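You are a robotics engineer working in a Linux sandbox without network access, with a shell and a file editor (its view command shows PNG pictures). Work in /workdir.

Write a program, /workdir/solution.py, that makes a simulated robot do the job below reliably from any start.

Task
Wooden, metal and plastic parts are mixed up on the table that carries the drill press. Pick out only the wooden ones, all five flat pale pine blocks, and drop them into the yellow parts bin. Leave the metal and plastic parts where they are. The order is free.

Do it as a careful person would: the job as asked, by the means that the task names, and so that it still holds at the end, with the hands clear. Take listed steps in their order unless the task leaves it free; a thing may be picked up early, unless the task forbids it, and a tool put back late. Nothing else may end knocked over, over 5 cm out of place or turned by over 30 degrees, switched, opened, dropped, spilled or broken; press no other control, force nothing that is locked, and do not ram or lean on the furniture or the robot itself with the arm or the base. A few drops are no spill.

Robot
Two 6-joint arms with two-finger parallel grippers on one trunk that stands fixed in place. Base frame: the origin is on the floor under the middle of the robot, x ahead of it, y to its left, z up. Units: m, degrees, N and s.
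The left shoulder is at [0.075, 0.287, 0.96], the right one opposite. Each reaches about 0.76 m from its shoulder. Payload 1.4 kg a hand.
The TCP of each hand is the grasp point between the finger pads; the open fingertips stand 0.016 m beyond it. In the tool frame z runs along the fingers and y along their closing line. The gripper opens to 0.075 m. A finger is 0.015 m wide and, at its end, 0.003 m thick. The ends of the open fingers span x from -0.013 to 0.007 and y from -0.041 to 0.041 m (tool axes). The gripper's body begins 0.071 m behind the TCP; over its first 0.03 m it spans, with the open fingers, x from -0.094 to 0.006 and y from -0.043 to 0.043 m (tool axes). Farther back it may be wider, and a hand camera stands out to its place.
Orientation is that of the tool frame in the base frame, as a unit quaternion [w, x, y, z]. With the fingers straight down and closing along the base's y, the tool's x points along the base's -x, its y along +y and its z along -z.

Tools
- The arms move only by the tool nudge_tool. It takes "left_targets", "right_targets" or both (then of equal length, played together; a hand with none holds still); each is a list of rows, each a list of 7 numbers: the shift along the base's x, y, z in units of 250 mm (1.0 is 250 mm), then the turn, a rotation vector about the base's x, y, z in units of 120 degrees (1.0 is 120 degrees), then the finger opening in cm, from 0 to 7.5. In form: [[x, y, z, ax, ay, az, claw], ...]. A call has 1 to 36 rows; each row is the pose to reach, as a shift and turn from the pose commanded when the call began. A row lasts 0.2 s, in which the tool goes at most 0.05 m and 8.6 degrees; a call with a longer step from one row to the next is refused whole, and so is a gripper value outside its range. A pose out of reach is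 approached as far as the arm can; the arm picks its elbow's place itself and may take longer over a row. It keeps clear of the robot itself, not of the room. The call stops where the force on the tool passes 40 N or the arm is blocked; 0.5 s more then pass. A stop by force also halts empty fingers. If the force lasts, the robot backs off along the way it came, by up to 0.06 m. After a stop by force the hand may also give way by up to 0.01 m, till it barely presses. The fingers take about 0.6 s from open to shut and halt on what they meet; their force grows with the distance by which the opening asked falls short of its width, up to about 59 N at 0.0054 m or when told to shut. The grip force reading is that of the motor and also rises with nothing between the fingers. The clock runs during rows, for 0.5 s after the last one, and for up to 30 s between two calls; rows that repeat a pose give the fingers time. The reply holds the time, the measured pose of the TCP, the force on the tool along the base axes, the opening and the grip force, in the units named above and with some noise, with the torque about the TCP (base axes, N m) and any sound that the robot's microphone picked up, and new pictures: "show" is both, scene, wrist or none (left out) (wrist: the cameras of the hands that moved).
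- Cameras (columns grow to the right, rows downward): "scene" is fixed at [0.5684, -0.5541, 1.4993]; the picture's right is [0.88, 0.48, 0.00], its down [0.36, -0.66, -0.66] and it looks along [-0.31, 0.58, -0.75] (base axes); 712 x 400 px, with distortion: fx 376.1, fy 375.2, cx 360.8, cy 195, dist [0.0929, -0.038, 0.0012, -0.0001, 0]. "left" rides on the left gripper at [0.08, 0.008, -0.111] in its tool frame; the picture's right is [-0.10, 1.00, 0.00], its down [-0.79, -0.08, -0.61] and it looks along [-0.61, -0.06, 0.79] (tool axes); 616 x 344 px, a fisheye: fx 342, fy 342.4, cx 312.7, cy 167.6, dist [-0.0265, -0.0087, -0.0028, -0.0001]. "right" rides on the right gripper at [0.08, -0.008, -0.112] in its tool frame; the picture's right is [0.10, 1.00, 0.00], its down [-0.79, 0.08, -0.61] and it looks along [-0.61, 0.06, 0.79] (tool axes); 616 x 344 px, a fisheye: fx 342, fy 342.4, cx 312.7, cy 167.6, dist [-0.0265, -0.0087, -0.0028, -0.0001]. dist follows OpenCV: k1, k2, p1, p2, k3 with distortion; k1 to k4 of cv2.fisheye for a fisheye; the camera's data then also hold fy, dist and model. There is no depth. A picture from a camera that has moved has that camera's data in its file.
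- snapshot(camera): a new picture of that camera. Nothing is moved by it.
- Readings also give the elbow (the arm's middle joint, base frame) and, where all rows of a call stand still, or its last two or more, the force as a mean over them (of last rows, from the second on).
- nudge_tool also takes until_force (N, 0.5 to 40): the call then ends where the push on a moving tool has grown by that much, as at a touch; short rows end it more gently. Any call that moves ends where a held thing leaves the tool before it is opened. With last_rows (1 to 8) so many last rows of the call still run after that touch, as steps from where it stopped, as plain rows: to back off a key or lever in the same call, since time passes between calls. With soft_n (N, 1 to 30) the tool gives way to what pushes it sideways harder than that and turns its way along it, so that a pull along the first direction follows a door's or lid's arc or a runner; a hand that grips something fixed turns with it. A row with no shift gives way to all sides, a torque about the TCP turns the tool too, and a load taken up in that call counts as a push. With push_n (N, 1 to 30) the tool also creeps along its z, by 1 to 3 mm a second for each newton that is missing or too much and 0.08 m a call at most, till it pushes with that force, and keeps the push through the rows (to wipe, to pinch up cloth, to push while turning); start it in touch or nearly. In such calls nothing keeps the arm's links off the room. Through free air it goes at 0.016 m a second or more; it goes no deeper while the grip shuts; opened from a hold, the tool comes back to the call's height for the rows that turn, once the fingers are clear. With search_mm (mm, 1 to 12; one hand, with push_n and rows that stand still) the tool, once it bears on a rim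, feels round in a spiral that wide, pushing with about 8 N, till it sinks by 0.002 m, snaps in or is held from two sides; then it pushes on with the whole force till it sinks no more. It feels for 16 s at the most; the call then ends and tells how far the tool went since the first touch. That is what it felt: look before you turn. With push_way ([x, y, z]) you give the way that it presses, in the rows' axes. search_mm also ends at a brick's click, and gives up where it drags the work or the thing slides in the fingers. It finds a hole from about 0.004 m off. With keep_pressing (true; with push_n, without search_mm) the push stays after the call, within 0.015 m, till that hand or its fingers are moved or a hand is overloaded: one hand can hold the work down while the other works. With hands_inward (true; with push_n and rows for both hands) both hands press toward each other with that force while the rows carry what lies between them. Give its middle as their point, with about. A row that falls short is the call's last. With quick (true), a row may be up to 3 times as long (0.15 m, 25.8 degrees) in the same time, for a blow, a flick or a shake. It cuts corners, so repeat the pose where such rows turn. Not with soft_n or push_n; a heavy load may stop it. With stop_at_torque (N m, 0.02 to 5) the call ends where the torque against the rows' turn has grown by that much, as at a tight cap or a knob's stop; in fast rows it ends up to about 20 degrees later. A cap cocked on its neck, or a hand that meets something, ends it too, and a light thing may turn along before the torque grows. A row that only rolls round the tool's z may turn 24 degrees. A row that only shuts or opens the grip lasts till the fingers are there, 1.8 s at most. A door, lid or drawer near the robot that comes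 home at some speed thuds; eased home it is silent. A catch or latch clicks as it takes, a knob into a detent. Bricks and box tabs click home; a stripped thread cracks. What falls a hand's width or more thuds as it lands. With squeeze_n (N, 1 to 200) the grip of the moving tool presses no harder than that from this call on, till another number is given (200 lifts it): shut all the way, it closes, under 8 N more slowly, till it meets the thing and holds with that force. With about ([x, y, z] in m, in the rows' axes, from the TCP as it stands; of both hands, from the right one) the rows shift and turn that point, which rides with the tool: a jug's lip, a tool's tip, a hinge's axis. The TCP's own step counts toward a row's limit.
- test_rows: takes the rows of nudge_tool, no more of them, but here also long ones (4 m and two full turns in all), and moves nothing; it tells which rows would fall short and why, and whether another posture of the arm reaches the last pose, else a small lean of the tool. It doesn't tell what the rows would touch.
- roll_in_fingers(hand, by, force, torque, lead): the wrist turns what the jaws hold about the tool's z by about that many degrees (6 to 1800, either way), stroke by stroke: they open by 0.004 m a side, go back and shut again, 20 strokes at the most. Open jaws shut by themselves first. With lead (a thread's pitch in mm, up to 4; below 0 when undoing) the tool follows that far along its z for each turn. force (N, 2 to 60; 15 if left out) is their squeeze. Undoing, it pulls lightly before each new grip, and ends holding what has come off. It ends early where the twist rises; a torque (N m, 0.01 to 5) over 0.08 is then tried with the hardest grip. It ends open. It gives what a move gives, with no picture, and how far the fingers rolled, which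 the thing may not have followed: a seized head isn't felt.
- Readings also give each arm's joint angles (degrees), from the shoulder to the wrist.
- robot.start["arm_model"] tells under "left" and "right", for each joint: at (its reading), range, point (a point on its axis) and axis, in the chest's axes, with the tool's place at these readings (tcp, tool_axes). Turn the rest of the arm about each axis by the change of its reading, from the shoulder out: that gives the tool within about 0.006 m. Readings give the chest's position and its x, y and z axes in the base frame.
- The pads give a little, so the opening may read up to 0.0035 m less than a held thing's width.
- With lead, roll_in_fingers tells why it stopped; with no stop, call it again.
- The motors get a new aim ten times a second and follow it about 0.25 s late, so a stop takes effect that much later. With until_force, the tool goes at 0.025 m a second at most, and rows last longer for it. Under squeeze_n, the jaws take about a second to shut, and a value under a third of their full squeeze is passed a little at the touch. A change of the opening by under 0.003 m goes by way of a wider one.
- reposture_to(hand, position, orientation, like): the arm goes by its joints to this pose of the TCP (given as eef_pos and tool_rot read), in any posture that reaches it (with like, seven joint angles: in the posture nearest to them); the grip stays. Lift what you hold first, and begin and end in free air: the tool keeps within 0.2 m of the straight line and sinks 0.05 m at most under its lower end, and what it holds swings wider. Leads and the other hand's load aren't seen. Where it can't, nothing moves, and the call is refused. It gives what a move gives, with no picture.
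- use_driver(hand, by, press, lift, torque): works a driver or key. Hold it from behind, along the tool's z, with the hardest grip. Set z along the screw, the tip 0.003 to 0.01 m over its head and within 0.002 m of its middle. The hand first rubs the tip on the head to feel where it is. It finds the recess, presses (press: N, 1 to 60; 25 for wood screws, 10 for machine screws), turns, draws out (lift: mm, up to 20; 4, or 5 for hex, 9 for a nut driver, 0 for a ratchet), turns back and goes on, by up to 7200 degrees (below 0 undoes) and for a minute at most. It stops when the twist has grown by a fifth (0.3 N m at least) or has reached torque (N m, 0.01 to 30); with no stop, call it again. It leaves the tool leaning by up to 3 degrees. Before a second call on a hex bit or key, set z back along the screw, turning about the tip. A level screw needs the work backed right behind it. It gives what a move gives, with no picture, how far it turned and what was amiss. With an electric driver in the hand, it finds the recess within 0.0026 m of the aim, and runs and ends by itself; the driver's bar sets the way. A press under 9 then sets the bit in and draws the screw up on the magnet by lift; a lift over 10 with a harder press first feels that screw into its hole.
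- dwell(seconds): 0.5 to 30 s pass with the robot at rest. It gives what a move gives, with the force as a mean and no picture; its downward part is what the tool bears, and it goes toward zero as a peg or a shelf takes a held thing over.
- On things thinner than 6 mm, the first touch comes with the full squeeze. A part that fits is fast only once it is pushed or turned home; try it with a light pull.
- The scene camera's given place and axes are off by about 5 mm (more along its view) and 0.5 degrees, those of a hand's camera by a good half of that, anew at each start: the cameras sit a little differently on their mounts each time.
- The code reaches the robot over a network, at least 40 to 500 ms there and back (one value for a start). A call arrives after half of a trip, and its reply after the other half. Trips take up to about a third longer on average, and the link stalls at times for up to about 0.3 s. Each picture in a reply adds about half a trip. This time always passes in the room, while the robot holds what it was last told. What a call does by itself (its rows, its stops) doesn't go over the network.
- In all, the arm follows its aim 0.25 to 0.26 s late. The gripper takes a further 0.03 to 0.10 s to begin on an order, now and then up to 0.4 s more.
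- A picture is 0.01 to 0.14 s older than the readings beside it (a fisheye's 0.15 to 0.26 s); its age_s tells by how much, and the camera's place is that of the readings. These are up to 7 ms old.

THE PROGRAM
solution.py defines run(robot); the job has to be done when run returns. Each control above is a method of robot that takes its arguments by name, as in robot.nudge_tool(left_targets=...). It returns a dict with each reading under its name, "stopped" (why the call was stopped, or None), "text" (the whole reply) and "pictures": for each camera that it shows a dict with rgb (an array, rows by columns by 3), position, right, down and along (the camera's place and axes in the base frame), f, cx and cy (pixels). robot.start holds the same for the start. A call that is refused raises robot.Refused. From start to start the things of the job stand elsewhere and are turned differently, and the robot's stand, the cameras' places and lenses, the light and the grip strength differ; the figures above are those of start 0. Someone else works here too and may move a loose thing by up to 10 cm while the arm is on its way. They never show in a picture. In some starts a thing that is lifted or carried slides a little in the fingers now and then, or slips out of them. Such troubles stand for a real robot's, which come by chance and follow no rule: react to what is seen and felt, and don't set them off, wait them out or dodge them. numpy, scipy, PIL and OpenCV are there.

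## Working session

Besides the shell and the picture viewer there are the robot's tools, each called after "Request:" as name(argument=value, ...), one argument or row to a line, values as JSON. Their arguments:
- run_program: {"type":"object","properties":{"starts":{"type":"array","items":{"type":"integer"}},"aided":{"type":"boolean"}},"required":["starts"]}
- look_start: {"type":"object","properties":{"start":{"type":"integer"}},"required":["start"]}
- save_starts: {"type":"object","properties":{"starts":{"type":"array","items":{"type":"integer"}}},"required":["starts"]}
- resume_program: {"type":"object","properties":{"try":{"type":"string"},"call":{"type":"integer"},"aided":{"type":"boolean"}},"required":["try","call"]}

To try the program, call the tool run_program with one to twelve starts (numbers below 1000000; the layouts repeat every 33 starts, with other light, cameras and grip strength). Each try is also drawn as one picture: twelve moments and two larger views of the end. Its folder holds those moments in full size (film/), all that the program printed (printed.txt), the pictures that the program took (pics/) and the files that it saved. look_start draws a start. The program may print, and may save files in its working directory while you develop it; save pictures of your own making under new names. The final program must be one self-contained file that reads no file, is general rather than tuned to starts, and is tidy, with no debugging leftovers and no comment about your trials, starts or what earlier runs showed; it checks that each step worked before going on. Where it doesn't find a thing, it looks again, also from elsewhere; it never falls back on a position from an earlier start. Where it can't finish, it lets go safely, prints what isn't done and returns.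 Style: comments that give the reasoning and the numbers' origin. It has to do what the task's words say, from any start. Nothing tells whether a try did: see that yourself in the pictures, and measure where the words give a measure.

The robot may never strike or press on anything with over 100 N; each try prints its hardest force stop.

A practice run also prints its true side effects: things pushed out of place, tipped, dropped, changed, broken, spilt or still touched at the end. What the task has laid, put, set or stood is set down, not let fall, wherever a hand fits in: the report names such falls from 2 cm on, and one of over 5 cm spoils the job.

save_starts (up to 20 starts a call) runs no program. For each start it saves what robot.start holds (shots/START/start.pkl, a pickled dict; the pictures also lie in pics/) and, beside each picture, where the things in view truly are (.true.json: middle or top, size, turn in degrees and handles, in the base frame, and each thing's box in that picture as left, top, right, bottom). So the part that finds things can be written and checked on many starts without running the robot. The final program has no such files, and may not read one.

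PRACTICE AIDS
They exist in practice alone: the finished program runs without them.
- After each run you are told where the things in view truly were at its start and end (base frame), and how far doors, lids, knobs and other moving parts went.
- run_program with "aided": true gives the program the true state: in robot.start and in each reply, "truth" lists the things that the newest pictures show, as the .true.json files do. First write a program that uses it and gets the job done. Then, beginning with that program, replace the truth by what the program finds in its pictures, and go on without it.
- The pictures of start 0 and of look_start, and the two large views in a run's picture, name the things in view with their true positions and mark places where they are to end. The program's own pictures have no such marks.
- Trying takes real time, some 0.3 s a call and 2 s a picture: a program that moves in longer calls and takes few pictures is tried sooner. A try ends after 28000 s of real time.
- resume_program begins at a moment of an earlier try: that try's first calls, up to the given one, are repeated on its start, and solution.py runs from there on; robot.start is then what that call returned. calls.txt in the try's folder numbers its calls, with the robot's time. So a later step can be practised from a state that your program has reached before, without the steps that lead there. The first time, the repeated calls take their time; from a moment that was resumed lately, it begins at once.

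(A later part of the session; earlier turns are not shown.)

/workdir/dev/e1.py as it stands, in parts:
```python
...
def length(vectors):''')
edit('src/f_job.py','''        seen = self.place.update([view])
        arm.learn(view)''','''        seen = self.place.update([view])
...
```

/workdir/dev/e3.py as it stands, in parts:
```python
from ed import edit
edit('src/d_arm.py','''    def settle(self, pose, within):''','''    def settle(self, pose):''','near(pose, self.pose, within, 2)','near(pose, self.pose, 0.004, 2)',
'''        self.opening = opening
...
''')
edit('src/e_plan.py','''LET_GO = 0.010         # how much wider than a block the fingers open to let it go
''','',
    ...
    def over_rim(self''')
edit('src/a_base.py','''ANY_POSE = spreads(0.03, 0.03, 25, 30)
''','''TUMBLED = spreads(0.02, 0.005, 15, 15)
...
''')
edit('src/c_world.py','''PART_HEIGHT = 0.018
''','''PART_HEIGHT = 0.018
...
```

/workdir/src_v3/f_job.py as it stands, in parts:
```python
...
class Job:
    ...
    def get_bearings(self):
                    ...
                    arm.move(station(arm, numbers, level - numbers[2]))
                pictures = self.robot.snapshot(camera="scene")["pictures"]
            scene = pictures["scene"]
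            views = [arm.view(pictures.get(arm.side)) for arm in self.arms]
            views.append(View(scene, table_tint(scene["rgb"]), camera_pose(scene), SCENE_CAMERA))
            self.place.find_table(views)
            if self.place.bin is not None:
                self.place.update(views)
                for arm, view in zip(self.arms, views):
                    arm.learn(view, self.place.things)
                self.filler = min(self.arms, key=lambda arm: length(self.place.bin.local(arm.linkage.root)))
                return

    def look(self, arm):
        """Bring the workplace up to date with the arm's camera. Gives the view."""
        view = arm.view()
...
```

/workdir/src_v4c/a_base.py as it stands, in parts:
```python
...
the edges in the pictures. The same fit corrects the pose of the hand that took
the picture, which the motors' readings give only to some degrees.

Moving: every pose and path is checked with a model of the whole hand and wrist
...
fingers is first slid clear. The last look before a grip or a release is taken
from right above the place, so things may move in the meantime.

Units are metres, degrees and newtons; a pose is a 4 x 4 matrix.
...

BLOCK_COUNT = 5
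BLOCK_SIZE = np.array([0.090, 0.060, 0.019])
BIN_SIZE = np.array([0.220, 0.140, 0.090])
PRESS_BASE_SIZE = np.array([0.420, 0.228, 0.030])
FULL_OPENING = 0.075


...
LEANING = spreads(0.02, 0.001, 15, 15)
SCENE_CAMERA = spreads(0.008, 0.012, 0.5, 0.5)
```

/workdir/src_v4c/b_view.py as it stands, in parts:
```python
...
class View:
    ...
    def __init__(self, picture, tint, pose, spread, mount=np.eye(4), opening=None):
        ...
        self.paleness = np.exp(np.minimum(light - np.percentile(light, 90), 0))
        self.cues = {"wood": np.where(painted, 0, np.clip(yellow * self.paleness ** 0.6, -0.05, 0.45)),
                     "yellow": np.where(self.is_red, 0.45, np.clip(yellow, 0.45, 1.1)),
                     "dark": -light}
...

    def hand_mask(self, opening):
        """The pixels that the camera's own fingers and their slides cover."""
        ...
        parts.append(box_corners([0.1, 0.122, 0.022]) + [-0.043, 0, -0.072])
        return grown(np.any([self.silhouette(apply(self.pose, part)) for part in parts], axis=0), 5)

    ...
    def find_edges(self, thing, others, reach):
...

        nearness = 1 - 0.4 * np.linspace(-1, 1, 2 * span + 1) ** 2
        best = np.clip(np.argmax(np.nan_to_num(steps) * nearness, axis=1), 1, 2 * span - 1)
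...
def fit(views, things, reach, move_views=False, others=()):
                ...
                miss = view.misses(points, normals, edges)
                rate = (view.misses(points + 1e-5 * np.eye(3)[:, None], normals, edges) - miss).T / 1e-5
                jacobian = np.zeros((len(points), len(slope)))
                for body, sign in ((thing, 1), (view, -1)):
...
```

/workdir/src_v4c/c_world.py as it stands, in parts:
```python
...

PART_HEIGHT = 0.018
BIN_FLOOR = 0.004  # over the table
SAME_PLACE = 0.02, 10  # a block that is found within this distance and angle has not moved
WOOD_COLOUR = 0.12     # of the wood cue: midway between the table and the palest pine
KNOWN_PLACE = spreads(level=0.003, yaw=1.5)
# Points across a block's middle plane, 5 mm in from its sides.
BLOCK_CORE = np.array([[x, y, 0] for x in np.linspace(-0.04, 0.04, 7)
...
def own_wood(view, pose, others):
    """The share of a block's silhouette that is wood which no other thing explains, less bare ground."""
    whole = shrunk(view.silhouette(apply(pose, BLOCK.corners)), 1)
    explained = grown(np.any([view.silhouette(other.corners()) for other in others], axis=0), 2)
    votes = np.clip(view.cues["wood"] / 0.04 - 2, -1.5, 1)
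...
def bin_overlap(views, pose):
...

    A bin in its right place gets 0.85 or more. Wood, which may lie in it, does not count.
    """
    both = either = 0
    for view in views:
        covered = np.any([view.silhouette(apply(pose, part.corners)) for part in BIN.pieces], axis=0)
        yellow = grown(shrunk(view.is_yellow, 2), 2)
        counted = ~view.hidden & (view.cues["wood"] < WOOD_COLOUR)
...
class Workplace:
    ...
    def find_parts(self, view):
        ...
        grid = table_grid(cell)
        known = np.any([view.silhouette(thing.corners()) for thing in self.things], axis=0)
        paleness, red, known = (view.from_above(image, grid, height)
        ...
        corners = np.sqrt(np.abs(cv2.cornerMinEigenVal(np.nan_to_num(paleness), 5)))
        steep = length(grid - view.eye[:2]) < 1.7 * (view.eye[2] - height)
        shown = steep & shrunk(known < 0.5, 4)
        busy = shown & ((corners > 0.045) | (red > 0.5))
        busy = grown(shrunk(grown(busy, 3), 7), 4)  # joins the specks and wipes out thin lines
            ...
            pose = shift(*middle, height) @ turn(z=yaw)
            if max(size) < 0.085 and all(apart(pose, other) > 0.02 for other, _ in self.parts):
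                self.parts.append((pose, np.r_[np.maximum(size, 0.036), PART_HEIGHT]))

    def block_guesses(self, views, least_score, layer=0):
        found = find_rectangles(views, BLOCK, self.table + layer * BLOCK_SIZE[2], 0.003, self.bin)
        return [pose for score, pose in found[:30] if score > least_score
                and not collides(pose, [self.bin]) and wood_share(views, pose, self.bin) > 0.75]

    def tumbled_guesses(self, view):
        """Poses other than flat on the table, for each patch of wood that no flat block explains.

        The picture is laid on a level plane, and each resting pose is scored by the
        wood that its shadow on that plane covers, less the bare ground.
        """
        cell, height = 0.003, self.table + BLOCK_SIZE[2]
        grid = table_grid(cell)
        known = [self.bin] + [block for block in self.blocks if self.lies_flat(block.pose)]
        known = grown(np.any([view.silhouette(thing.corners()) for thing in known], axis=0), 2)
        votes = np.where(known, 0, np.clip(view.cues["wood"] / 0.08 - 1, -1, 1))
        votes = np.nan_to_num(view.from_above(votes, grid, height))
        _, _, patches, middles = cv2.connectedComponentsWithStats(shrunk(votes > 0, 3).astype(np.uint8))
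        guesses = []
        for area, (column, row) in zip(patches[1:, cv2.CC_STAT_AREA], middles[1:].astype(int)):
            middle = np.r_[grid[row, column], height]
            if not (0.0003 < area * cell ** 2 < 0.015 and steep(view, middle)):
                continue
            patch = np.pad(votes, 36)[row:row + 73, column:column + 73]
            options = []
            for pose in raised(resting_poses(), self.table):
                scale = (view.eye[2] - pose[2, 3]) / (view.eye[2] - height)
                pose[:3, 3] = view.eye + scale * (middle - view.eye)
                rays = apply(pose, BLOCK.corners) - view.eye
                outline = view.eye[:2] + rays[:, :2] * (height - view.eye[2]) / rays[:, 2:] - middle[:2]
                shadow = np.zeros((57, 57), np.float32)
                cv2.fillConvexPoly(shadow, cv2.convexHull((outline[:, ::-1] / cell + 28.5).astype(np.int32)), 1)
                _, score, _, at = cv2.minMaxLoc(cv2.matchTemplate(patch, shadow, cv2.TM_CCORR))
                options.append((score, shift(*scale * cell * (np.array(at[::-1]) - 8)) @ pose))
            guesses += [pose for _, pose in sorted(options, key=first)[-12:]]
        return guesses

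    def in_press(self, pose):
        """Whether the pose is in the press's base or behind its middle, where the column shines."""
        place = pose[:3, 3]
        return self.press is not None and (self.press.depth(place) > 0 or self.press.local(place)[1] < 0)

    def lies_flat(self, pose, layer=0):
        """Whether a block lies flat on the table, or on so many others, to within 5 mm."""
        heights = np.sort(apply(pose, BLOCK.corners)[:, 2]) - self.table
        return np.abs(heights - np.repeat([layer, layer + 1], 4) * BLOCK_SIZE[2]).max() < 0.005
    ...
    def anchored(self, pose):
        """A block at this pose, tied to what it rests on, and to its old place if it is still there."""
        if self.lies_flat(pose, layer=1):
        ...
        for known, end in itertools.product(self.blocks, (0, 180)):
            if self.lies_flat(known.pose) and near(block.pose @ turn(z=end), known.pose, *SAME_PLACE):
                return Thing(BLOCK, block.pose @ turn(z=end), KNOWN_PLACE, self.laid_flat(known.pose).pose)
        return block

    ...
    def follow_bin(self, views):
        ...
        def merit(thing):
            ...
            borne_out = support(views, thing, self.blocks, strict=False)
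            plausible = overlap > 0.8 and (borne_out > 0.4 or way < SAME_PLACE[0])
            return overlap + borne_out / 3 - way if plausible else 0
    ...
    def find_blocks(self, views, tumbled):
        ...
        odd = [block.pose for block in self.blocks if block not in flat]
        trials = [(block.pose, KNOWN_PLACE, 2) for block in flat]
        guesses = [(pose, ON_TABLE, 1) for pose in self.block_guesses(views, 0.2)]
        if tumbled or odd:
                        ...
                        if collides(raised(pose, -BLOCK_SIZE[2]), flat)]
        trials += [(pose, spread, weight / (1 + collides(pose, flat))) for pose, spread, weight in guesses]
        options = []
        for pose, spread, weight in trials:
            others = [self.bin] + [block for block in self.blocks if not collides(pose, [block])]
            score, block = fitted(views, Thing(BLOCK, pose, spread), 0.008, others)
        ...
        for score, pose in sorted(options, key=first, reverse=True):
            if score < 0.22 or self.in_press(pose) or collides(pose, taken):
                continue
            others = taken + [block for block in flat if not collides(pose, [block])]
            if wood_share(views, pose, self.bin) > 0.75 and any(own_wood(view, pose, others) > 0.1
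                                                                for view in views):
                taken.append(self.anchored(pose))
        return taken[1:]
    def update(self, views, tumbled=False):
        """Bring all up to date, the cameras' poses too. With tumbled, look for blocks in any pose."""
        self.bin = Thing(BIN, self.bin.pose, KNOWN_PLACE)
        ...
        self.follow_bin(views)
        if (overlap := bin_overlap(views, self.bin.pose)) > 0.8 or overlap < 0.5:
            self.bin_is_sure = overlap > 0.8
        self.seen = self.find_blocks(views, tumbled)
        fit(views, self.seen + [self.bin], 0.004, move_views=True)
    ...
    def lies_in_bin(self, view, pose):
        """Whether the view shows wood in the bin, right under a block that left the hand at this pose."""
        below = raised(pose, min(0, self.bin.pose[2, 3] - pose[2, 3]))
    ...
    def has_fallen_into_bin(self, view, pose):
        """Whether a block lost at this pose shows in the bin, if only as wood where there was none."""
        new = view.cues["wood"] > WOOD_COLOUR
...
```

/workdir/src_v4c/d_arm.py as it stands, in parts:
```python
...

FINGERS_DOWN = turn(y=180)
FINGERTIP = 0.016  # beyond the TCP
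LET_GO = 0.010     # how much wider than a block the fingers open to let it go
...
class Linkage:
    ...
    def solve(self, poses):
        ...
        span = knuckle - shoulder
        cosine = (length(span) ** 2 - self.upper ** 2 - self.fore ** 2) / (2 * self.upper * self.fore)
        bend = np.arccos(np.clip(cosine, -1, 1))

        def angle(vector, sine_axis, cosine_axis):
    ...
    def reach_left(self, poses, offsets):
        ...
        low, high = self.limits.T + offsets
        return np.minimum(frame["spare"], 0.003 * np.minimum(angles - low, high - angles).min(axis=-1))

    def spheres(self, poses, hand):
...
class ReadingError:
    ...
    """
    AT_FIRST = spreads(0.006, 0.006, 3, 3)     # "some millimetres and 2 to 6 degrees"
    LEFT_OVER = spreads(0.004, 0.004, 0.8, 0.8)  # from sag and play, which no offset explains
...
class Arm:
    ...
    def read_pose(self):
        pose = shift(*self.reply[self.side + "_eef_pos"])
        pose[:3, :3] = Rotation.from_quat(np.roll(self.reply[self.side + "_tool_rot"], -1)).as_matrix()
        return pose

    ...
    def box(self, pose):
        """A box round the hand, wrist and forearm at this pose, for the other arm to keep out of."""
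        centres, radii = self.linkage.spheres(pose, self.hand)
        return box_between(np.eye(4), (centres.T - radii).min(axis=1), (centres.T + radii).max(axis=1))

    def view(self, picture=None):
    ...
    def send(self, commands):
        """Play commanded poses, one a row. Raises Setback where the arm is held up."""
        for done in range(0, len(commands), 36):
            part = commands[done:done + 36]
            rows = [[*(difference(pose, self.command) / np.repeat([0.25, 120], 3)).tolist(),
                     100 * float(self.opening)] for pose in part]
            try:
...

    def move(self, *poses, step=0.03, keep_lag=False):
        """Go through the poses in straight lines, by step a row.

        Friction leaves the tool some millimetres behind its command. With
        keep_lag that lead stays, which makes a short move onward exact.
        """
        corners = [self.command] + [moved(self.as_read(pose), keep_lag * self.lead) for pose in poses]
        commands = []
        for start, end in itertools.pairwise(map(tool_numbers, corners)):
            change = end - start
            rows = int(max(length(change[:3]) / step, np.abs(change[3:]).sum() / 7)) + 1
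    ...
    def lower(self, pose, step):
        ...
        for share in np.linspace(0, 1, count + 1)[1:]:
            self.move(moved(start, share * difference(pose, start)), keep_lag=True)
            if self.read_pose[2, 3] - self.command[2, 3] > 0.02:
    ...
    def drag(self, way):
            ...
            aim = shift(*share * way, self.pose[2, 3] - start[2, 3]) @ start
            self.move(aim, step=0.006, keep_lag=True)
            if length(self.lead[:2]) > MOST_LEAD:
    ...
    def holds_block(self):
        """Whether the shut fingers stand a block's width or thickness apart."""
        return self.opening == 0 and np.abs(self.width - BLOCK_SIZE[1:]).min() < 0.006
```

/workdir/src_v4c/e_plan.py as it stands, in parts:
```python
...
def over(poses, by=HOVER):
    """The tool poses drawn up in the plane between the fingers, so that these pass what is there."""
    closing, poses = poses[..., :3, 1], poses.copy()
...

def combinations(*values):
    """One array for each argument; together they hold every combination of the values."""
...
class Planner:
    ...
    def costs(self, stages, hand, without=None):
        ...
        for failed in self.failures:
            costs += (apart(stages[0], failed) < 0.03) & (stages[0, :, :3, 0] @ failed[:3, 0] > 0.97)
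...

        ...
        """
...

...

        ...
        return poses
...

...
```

```bash
cd /workdir/dev; export OPENBLAS_NUM_THREADS=1; python t_world.py > world_before.txt; python - <<'E'
from ed import edit
edit('src/a_base.py',
'''the picture, which the motors' readings give only to some degrees.
''','''the picture, which the motors' readings give only to some degrees. Only what has
both the colour of pine and the size of a block is ever picked up.
''',
'''from right above the place, so things may move in the meantime.
''','''from right above the place, so things may move in the meantime. A step that is
seen or felt to fail raises Setback, and the job goes on from a fresh look.
''',
'''BLOCK_COUNT = 5
BLOCK_SIZE''','''BLOCK_COUNT = 5
FULL_OPENING = 0.075
# Length, width and height, as measured on the things.
BLOCK_SIZE''',
'''PRESS_BASE_SIZE = np.array([0.420, 0.228, 0.030])
FULL_OPENING = 0.075
''','''PRESS_BASE_SIZE = np.array([0.420, 0.228, 0.030])
''',
'''SCENE_CAMERA = spreads(0.008, 0.012, 0.5, 0.5)''','''SCENE_CAMERA = spreads(0.008, 0.012, 0.5, 0.5)  # the play of its mount''')

edit('src/b_view.py',
'''        self.cues = {"wood": np.where(painted, 0, np.clip(yellow * self.paleness ** 0.6, -0.05, 0.45)),
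''','''        wood = np.clip(yellow * self.paleness ** 0.6, -0.05, 0.45)
        self.cues = {"wood": np.where(painted, 0, wood),
''',
'''        nearness = 1 - 0.4''','''        # The strongest step wins, the nearer of two equal ones; a parabola finds its very peak.
        nearness = 1 - 0.4''',
'''                rate = (view.misses(points + 1e-5 * np.eye(3)[:, None], normals, edges) - miss).T / 1e-5
''','''                nudged = view.misses(points + 1e-5 * np.eye(3)[:, None], normals, edges)
                rate = (nudged - miss).T / 1e-5
''')

edit('src/c_world.py',
'''PART_HEIGHT = 0.018
BIN_FLOOR = 0.004  # over the table
''','''PART_HEIGHT = 0.018    # of the tallest metal or plastic part
BIN_FLOOR = 0.004      # over the table
''',
'''KNOWN_PLACE = spreads(level=0.003, yaw=1.5)
''','''MOSTLY_WOOD = 0.75     # of a block's place; the rest allows for shade and glare
BIN_MATCH = 0.8        # of bin_overlap(), which is 0.85 or more for a bin in its right place
KNOWN_PLACE = spreads(level=0.003, yaw=1.5)  # how well one look places a thing
''',
'''    """The share of a block's silhouette that is wood which no other thing explains, less bare ground."""''',
'''    """The share of a block's silhouette that is wood of no other thing, less the bare ground."""''',
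'''    A bin in its right place gets 0.85 or more. Wood, which may lie in it, does not count.
''','''    Wood, which may lie in it, does not count. In a hand's picture the bin is some
    ten times as large as in the scene camera's, so more pixels are asked of that.
''',
'''        covered = np.any([view.silhouette(apply(pose, part.corners)) for part in BIN.pieces], axis=0)
''','''        covered = view.silhouettes(apply(pose, piece.corners) for piece in BIN.pieces)
''',
'''grown(np.any([view.silhouette(other.corners()) for other in others], axis=0), 2)''','''grown(view.silhouettes(other.corners() for other in others), 2)''',
'''np.any([view.silhouette(thing.corners()) for thing in self.things], axis=0)''','''view.silhouettes(thing.corners() for thing in self.things)''',
'''        steep = length(grid - view.eye[:2]) < 1.7 * (view.eye[2] - height)
        shown = steep & shrunk(known < 0.5, 4)
''','''        below = length(grid - view.eye[:2]) < 1.7 * (view.eye[2] - height)  # by 30 degrees or more
        shown = below & shrunk(known < 0.5, 4)
''',
'''            if max(size) < 0.085 and all''','''            # No part is as long as a block, and a small patch may be a piece of a part only.
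            if max(size) < 0.085 and all''',
'''    def block_guesses(self, views, least_score, layer=0):
''','''    def block_guesses(self, views, least_score, layer=0):
        """Rough poses of blocks that lie flat on the table, or on so many others."""
''',
'''        return [pose for score, pose in found[:30] if score > least_score
                and not collides(pose, [self.bin]) and wood_share(views, pose, self.bin) > 0.75]
''','''        return [pose for score, pose in found[:30]
                if score > least_score and not collides(pose, [self.bin])
                and wood_share(views, pose, self.bin) > MOSTLY_WOOD]
''',
('''    def tumbled_guesses(self, view):''','''    def lies_flat('''),
'''    def tumbled_guesses(self, view):
        """Poses other than flat on the table, for each patch of wood that no flat block explains.

        The picture is laid on a level plane, and each resting pose is scored by the
        wood that its shadow on that plane covers, less the bare ground.
        """
        cell, height = 0.003, self.table + BLOCK_SIZE[2]
        half, play = 28, 8  # in cells: half of the longest shadow, and how far it is shifted
        grid = table_grid(cell)
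        known = [self.bin] + [block for block in self.blocks if self.lies_flat(block.pose)]
        known = grown(view.silhouettes(thing.corners() for thing in known), 2)
        votes = np.where(known, 0, np.clip(view.cues["wood"] / 0.08 - 1, -1, 1))
        votes = np.nan_to_num(view.from_above(votes, grid, height))
        _, _, patches, middles = cv2.connectedComponentsWithStats(np.uint8(shrunk(votes > 0, 3)))
        guesses = []
        for area, (column, row) in zip(patches[1:, cv2.CC_STAT_AREA], middles[1:].astype(int)):
            middle = np.r_[grid[row, column], height]
            # From a quarter of a block's end face to nearly three blocks in a heap.
            if not (0.0003 < area * cell ** 2 < 0.015 and steep(view, middle)):
                continue
            side = 2 * (half + play) + 1
            patch = np.pad(votes, half + play)[row:row + side, column:column + side]
            options = []
            for pose in raised(resting_poses(), self.table):
                scale = (view.eye[2] - pose[2, 3]) / (view.eye[2] - height)
                pose[:3, 3] = view.eye + scale * (middle - view.eye)
                rays = apply(pose, BLOCK.corners) - view.eye
                corners = view.eye + rays * (height - view.eye[2]) / rays[:, 2:] - middle
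                outline = cv2.convexHull(np.int32(corners[:, 1::-1] / cell + half + 0.5))
                shadow = cv2.fillConvexPoly(np.zeros((2 * half + 1,) * 2, np.float32), outline, 1)
                _, score, _, at = cv2.minMaxLoc(cv2.matchTemplate(patch, shadow, cv2.TM_CCORR))
                options.append((score, shift(*scale * cell * (np.array(at[::-1]) - play)) @ pose))
            guesses += [pose for _, pose in sorted(options, key=first)[-12:]]
        return guesses

    def in_press(self, pose):
        """Whether the pose is in the press's base or behind its middle, where the column shines."""
        press, place = self.press, pose[:3, 3]
        return press is not None and (press.depth(place) > 0 or press.local(place)[1] < 0)

''',
'''        """A block at this pose, tied to what it rests on, and to its old place if it is still there."""''',
'''        """A block at this pose, tied to what it rests on, and to its old place if still there."""''',
'''            if self.lies_flat(known.pose) and near(block.pose @ turn(z=end), known.pose, *SAME_PLACE):
                return Thing(BLOCK, block.pose @ turn(z=end), KNOWN_PLACE, self.laid_flat(known.pose).pose)
''','''            pose = block.pose @ turn(z=end)
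            if self.lies_flat(known.pose) and near(pose, known.pose, *SAME_PLACE):
                return Thing(BLOCK, pose, KNOWN_PLACE, self.laid_flat(known.pose).pose)
''',
'plausible = overlap > 0.8 and','plausible = overlap > BIN_MATCH and',
'''        trials += [(pose, spread, weight / (1 + collides(pose, flat))) for pose, spread, weight in guesses]
        options = []
        for pose, spread, weight in trials:
''','''        guesses = [(block.pose, KNOWN_PLACE, 2) for block in flat] + [
            (pose, spread, weight / (1 + collides(pose, flat))) for pose, spread, weight in guesses]
        options = []
        for pose, spread, weight in guesses:
''',
'''        trials = [(block.pose, KNOWN_PLACE, 2) for block in flat]
''','',
'''            if score < 0.22 or''','''            # One end of a block alone, a fifth of its outline, is not enough.
            if score < 0.22 or''',
'''            if wood_share(views, pose, self.bin) > 0.75 and any(own_wood(view, pose, others) > 0.1
                                                                for view in views):
''','''            if (wood_share(views, pose, self.bin) > MOSTLY_WOOD
                    and any(own_wood(view, pose, others) > 0.1 for view in views)):
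''',
'''        """Bring all up to date, the cameras' poses too. With tumbled, look for blocks in any pose."""''',
'''        """Bring all up to date, the cameras' poses too. With tumbled, blocks may lie any way."""''',
'''        if (overlap := bin_overlap(views, self.bin.pose)) > 0.8 or overlap < 0.5:
            self.bin_is_sure = overlap > 0.8
''','''        if (overlap := bin_overlap(views, self.bin.pose)) > BIN_MATCH or overlap < 0.5:
            self.bin_is_sure = overlap > BIN_MATCH
''',
'''        """Whether the view shows wood in the bin, right under a block that left the hand at this pose."""''',
'''        """Whether wood shows in the bin right under where a block left the hand; it is noted."""''',
'''        """Whether a block lost at this pose shows in the bin, if only as wood where there was none."""''',
'''        """Whether a block lost at this pose shows in the bin, if only as wood that is new there."""''')
edit('src/b_view.py',
'''    def hand_mask(self, opening):''','''    def silhouettes(self, solids):
        return np.any([self.silhouette(corners) for corners in solids], axis=0)

    def hand_mask(self, opening):''',
'grown(np.any([self.silhouette(apply(self.pose, part)) for part in parts], axis=0), 5)','grown(self.silhouettes(apply(self.pose, part) for part in parts), 5)')

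edit('src/d_arm.py',
'''        cosine = (length(span) ** 2 - self.upper ** 2 - self.fore ** 2) / (2 * self.upper * self.fore)
        bend = np.arccos(np.clip(cosine, -1, 1))
''','''        excess = length(span) ** 2 - self.upper ** 2 - self.fore ** 2
        bend = np.arccos(np.clip(excess / (2 * self.upper * self.fore), -1, 1))
''',
'''        return np.minimum(frame["spare"], 0.003 * np.minimum(angles - low, high - angles).min(axis=-1))
''','''        degrees = np.minimum(angles - low, high - angles).min(axis=-1)
        return np.minimum(frame["spare"], 0.003 * degrees)
''',
'''        pose[:3, :3] = Rotation.from_quat(np.roll(self.reply[self.side + "_tool_rot"], -1)).as_matrix()
''','''        w, x, y, z = self.reply[self.side + "_tool_rot"]
        pose[:3, :3] = Rotation.from_quat([x, y, z, w]).as_matrix()
''',
'''        """A box round the hand, wrist and forearm at this pose, for the other arm to keep out of."""''',
'''        """A box round hand, wrist and forearm at this pose, for the other arm to keep out of."""''',
'''        return box_between(np.eye(4), (centres.T - radii).min(axis=1), (centres.T + radii).max(axis=1))
''','''        low, high = (centres.T - radii).min(axis=1), (centres.T + radii).max(axis=1)
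        return box_between(np.eye(4), low, high)
''',
'''        corners = [self.command] + [moved(self.as_read(pose), keep_lag * self.lead) for pose in poses]
        commands = []
        for start, end in itertools.pairwise(map(tool_numbers, corners)):
''','''        corners = [moved(self.as_read(pose), keep_lead * self.lead) for pose in poses]
        commands = []
        for start, end in itertools.pairwise(map(tool_numbers, [self.command] + corners)):
''',
'step=0.03, keep_lag=False','step=0.03, keep_lead=False',
'''in straight lines, by step a row.''','''in straight lines, by step and 7 degrees a row at most.''',
'keep_lag that lead','keep_lead that lead',
'start)), keep_lag=True','start)), keep_lead=True','step=0.006, keep_lag=True','step=0.006, keep_lead=True',
'''    AT_FIRST = spreads(0.006, 0.006, 3, 3)     # "some millimetres and 2 to 6 degrees"''','''    AT_FIRST = spreads(0.006, 0.006, 3, 3)       # as the robot's description gives it''',
'''        for done in range(0, len(commands), 36):
            part = commands[done:done + 36]
            rows = [[*(difference(pose, self.command) / np.repeat([0.25, 120], 3)).tolist(),
''','''        for done in range(0, len(commands), ROWS_A_CALL):
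            part = commands[done:done + ROWS_A_CALL]
            rows = [[*(difference(pose, self.command) / ROW_UNITS).tolist(),
''',
'''FINGERS_DOWN = turn(y=180)
''','''ROWS_A_CALL, ROW_UNITS = 36, np.repeat([0.25, 120], 3)  # of nudge_tool
FINGERS_DOWN = turn(y=180)
''',
'''        """Whether the shut fingers stand a block's width or thickness apart."""''','''        """Whether the shut fingers stand a block's width or thickness apart; the pads give 3.5 mm."""'''.replace('Whether the shut fingers stand','Whether the shut jaws are'))

edit('src/e_plan.py',
'''    """The tool poses drawn up in the plane between the fingers, so that these pass what is there."""''',
'''    """The tool poses drawn up in the fingers' own plane, so they pass what is between them."""''',
'''            costs += (apart(stages[0], failed) < 0.03) & (stages[0, :, :3, 0] @ failed[:3, 0] > 0.97)
''','''            same_way = stages[0, :, :3, 0] @ failed[:3, 0] > np.cos(np.radians(14))
            costs += same_way & (apart(stages[0], failed) < 0.03)
''',
'''        higher fingertip then still covers 9 mm of a flat block's side.
''','''        higher fingertip then still covers 9 mm of a flat block's side. Best is a
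        level grip at the middle, with the 12 degrees of pitch that suit the bin.
''',
'''        poses = raised(poses, np.maximum(0, self.place.table + TIP_CLEARANCE - lowest_point(poses, hand)))
''','''        poses = clear_of(self.place.table + TIP_CLEARANCE, poses, hand)
''',
'''        return cheapest(poses, costs + ((pitch + 12) / 45) ** 2 + (offset / 0.04) ** 2 + abs(lean) / 20)
''','''        costs += ((pitch + 12) / 45) ** 2 + (offset / 0.04) ** 2 + abs(lean) / 20
        return cheapest(poses, costs)
''',
'''def combinations(*values):''','''def clear_of(height, poses, hand):
    """The tool poses lifted, where need be, till nothing of the hand is under this height."""
    return raised(poses, np.maximum(0, height - lowest_point(poses, hand)))


def combinations(*values):''',
'''        x, y, z, yaw, pitch = combinations(np.arange(-0.18, 0.07, 0.04), (-0.08, -0.04, 0, 0.04, 0.08),
                                           (0.14, 0.18), (-40, 0, 40), (-10, 5, 20))
''','''        x, y, z, yaw, pitch = combinations(np.linspace(-0.18, 0.06, 7), np.linspace(-0.08, 0.08, 5),
                                           (0.14, 0.18), (-40, 0, 40), (-10, 5, 20))
''',
'''        costs = self.costs([poses], self.arm.hand) + 30 * length(sight - aim) ** 2 + 4 * length(sight[:, :2]) ** 2
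        cost, best = cheapest(poses, costs + (yaw / 100) ** 2)
''','''        costs = 30 * length(sight - aim) ** 2 + 4 * length(sight[:, :2]) ** 2 + (yaw / 100) ** 2
        cost, best = cheapest(poses, costs + self.costs([poses], self.arm.hand))
''',
'''        """The poses lifted till the hand and its block clear the bin's rim by 25 mm."""
        clear = self.place.table + BIN_SIZE[2] + 0.025
        poses = raised(poses, np.maximum(0, clear - lowest_point(poses, self.arm.hand)))
''','''        """The poses lifted till hand and block clear the rim by 25 mm, and drawn off the walls."""
        poses = clear_of(self.place.table + BIN_SIZE[2] + 0.025, poses, self.arm.hand)
''',
'''        The lower stack is preferred, and else the one away from the low lip.
''','''        The block is let go under the rim and as low as the hand fits in. The lower
        stack is preferred, and else the one away from the low lip.
''',
'''        spots = spots[place.inside_table(spots) > 0.035]
''','''        spots = spots[place.inside_table(spots) > 0.035]  # over half a block's width
''',
('''    def slide(self, block, grip_cost):''','''    def route_costs('''),
'''    def touches(self, block):
        """The 40 best poses with the shut fingertips on the block's top, and their costs.

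        Only the pads at the very fingertips hold the wood better than the table
        does, so the hand leans by 15 degrees at most, either way.
        """
        # Spots on the face that is uppermost, at least 17 mm from its edges or else midway.
        spans = [{-half, 0, half} for half in np.maximum(0, BLOCK_SIZE / 2 - 0.017)]
        up = np.abs(block.pose[2, :3]).argmax()
        spans[up] = [np.sign(block.pose[2, up]) * BLOCK_SIZE[up] / 2]
        *spots, yaw, lean, pitch = combinations(*spans, range(-160, 161, 20), *[(-15, 0, 15)] * 2)
        places = apply(block.pose, np.transpose(spots))
        poses = poses_with([0, 0, FINGERTIP], places, yaw, lean, pitch)
        costs = self.costs([poses, over(poses)], hand_spheres(0), block)
        costs += (pitch / 40) ** 2 + (lean / 30) ** 2 + (yaw / 300) ** 2
        costs += 7 * np.abs(np.delete(spots, up, 0)).sum(0)  # drawn off its middle, it turns
        best = np.argsort(costs)[:40]
        return poses[best], costs[best]

    def slide(self, block, grip_cost):
        """Cost, pose on the block's top and way for sliding it to where it can be gripped.

        On its way it must pass other things by 2 mm, or at least get no nearer to them.
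        """
        place, hand = self.place, hand_spheres(0)
        poses, costs = self.touches(block)
        best = np.inf, None, None
        for distance, angle in itertools.product((0.02, 0.035, 0.05, 0.07), range(0, 360, 30)):
            way = distance * turn(z=heading(block.pose) + angle)[:2, 0]
            farthest = shift(*way + SLIDE_LOSS / 2 * unit(way)) @ block.pose
            track = apply(np.linspace(block.pose, farthest, 6), BLOCK_CORE)
            gaps = distance_to_boxes(track, place.boxes(block)).min(axis=1)
            if gaps.min() > min(gaps[0] - 0.001, 0.007) and place.inside_table(farthest) > 0.025:
                cost, pose = cheapest(poses, costs + self.costs([shift(*way) @ poses], hand, block))
                cost += 10 * distance + shortfall(gaps[-1], 0.02)
                if cost < best[0]:
                    cost += grip_cost(shift(*way) @ block.pose, block)
                    best = min(best, (cost, pose, way), key=first)
        return best

    def fall_risk(self, poses):
        """How much harm it would do if the held block slipped out at these tool poses.

        It is safest low over the bare table, away from things and from the table's edge.
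        """
        blocks, place = poses @ self.arm.held, self.place
        height, to_edge = blocks[..., 2, 3] - place.table, place.inside_table(blocks)
        gap = distance_to_boxes(raised(blocks, -height)[..., :3, 3], place.boxes(place.bin))
        return 30 * height * (1 + 2 * shortfall(gap, 0.05) + 4 * shortfall(to_edge, 0.04))

''',
'''        for margin, bound in (arm.room_left(poses, boxes, arm.hand), 0), (arm.reach_left(poses), -0.01):
''','''        for margin, bound in ((arm.room_left(poses, boxes, arm.hand), 0),
                              (arm.reach_left(poses), -0.01)):
''',
'''            costs = costs + shortfall(least, 0.02) + (least < needed) * BARRED * (1 + needed - least)
''','''            costs += shortfall(least, 0.02) + (least < needed) * BARRED * (1 + needed - least)
''',
'''        legs = length(np.diff(routes, axis=1) * np.repeat([1, 0.002], 3))
''','''        legs = length(np.diff(routes, axis=1) * np.repeat([1, 0.002], 3))  # a degree counts 2 mm
''',
'''        routes = np.tile(np.repeat([tool_numbers(self.arm.pose), tool_numbers(goal)], (3, 2), axis=0),
                         (len(height), 1, 1))
''','''        ends = [tool_numbers(self.arm.pose), tool_numbers(goal)]
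        routes = np.tile(np.repeat(ends, (3, 2), axis=0), (len(height), 1, 1))
''',
'''        bends[..., :2] += np.transpose(inward)[..., None] * unit(self.arm.linkage.root[:2] - bends[..., :2])
''','''        homeward = unit(self.arm.linkage.root[:2] - bends[..., :2])
        bends[..., :2] += np.transpose(inward)[..., None] * homeward
''',
'''            routes = route + scale * np.pad(changes, [(1, 0), (1, 1), (0, 0)]) * [0.03, 0.03, 0.03, 30, 0, 15]
''','''            changes *= [0.03, 0.03, 0.03, 30, 0, 15]
            routes = route + scale * np.pad(changes, [(1, 0), (1, 1), (0, 0)])
''')

edit('src/f_job.py',
'''        self.plan = {left: Planner(left, right, self.place), right: Planner(right, left, self.place)}
        self.filler = None       # the arm nearer the bin
''','''        self.plan = {left: Planner(left, right, self.place),
                     right: Planner(right, left, self.place)}
''',
'''        self.in_bin = 0          #''','''        self.filler = None       # the arm nearer the bin
        self.in_bin = 0          #''',
'''        reply = self.robot.start
''','''        place, pictures = self.place, self.robot.start["pictures"]
''',
('''                reply = self.robot.snapshot(camera="scene")''','''    def look(self, arm):'''),
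'''                pictures = self.robot.snapshot(camera="scene")["pictures"]
            views = [arm.view(pictures.get(arm.side)) for arm in self.arms]
            views.append(View(pictures["scene"], self.scene_tint, self.scene, SCENE_CAMERA))
            place.find_table(views)
            if place.bin is not None:
                place.update(views)
                place.bin_is_sure, self.scene = True, views[-1].pose
                for arm, view in zip(self.arms, views):
                    arm.learn(view, place.things)
                distances = [length(place.bin.local(arm.linkage.root)) for arm in self.arms]
                self.filler = self.arms[np.argmin(distances)]
                return

''',
'''            if self.place.has_fallen_into_bin(self.look(self.filler), pose) and self.unaccounted > 0:
''','''            view = self.look(self.filler)
            if self.unaccounted > 0 and self.place.has_fallen_into_bin(view, pose):
''',
'''            margins = arm.room_left(grip, self.place.boxes(block), arm.hand), arm.reach_left(over(grip))
            if min(margins) < 0.001 or not near(before, block.pose, 0.008, 4):
''','''            # The grip follows the block, and is chosen anew only if it no longer suits.
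            margin = min(arm.room_left(grip, self.place.boxes(block), arm.hand),
                         arm.reach_left(over(grip)))
            if margin < 0.001 or not near(before, block.pose, 0.008, 4):
''',
'''        if arm.lower(grip, 0.008) > 0.007:
''','''        if arm.lower(grip, 0.008) > 0.007:  # the pads would cover under half of its side
''',
'''        return min(self.plan[arm].grip(pose, block)[0] + (arm is not self.filler) for arm in arms or self.arms)
''','''        return min(self.plan[arm].grip(pose, block)[0] + (arm is not self.filler)
                   for arm in arms or self.arms)
''',
'''        for step, block, arm in itertools.product((self.pick, self.slide), self.place.free_blocks(), self.arms):
''','''        blocks = self.place.free_blocks()
        for step, block, arm in itertools.product((self.pick, self.slide), blocks, self.arms):
''',
'''                self.place.blocks = [other for other in self.place.blocks if not collides(other.pose, [block])]
''','''                self.place.blocks = [other for other in self.place.blocks
                                     if not collides(other.pose, [block])]
''',
'''"Not done: the drill press was not found, so it was not safe to reach for the blocks."''','''"Not done: the drill press was not found, so it was not safe to reach out."''',
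'''        return (f"Not done: {self.in_bin} of the blocks are in the bin, {len(self.place.blocks)} still "
                f"on the table, and {max(0, self.unaccounted)} could not be found.")
''','''        return (f"Not done: {self.in_bin} of the blocks are in the bin, {len(self.place.blocks)} "
                f"still on the table, and {max(0, self.unaccounted)} could not be found.")
''')
E
cd ..; ./build.sh; awk 'length>100{print FILENAME":"FNR": "$0}' src/*.py; grep -n keep_lag src/*.py; cd dev; python t_plan.py | sed 's/ [0-9]*s / /' > plan_after.txt; diff plan_before.txt plan_after.txt | cut -c1-300; python t_world.py > world_after.txt; diff world_before.txt world_after.txt; wc -l world_after.txt
```

```text
1861 dev/sol.py
60 world_after.txt
```

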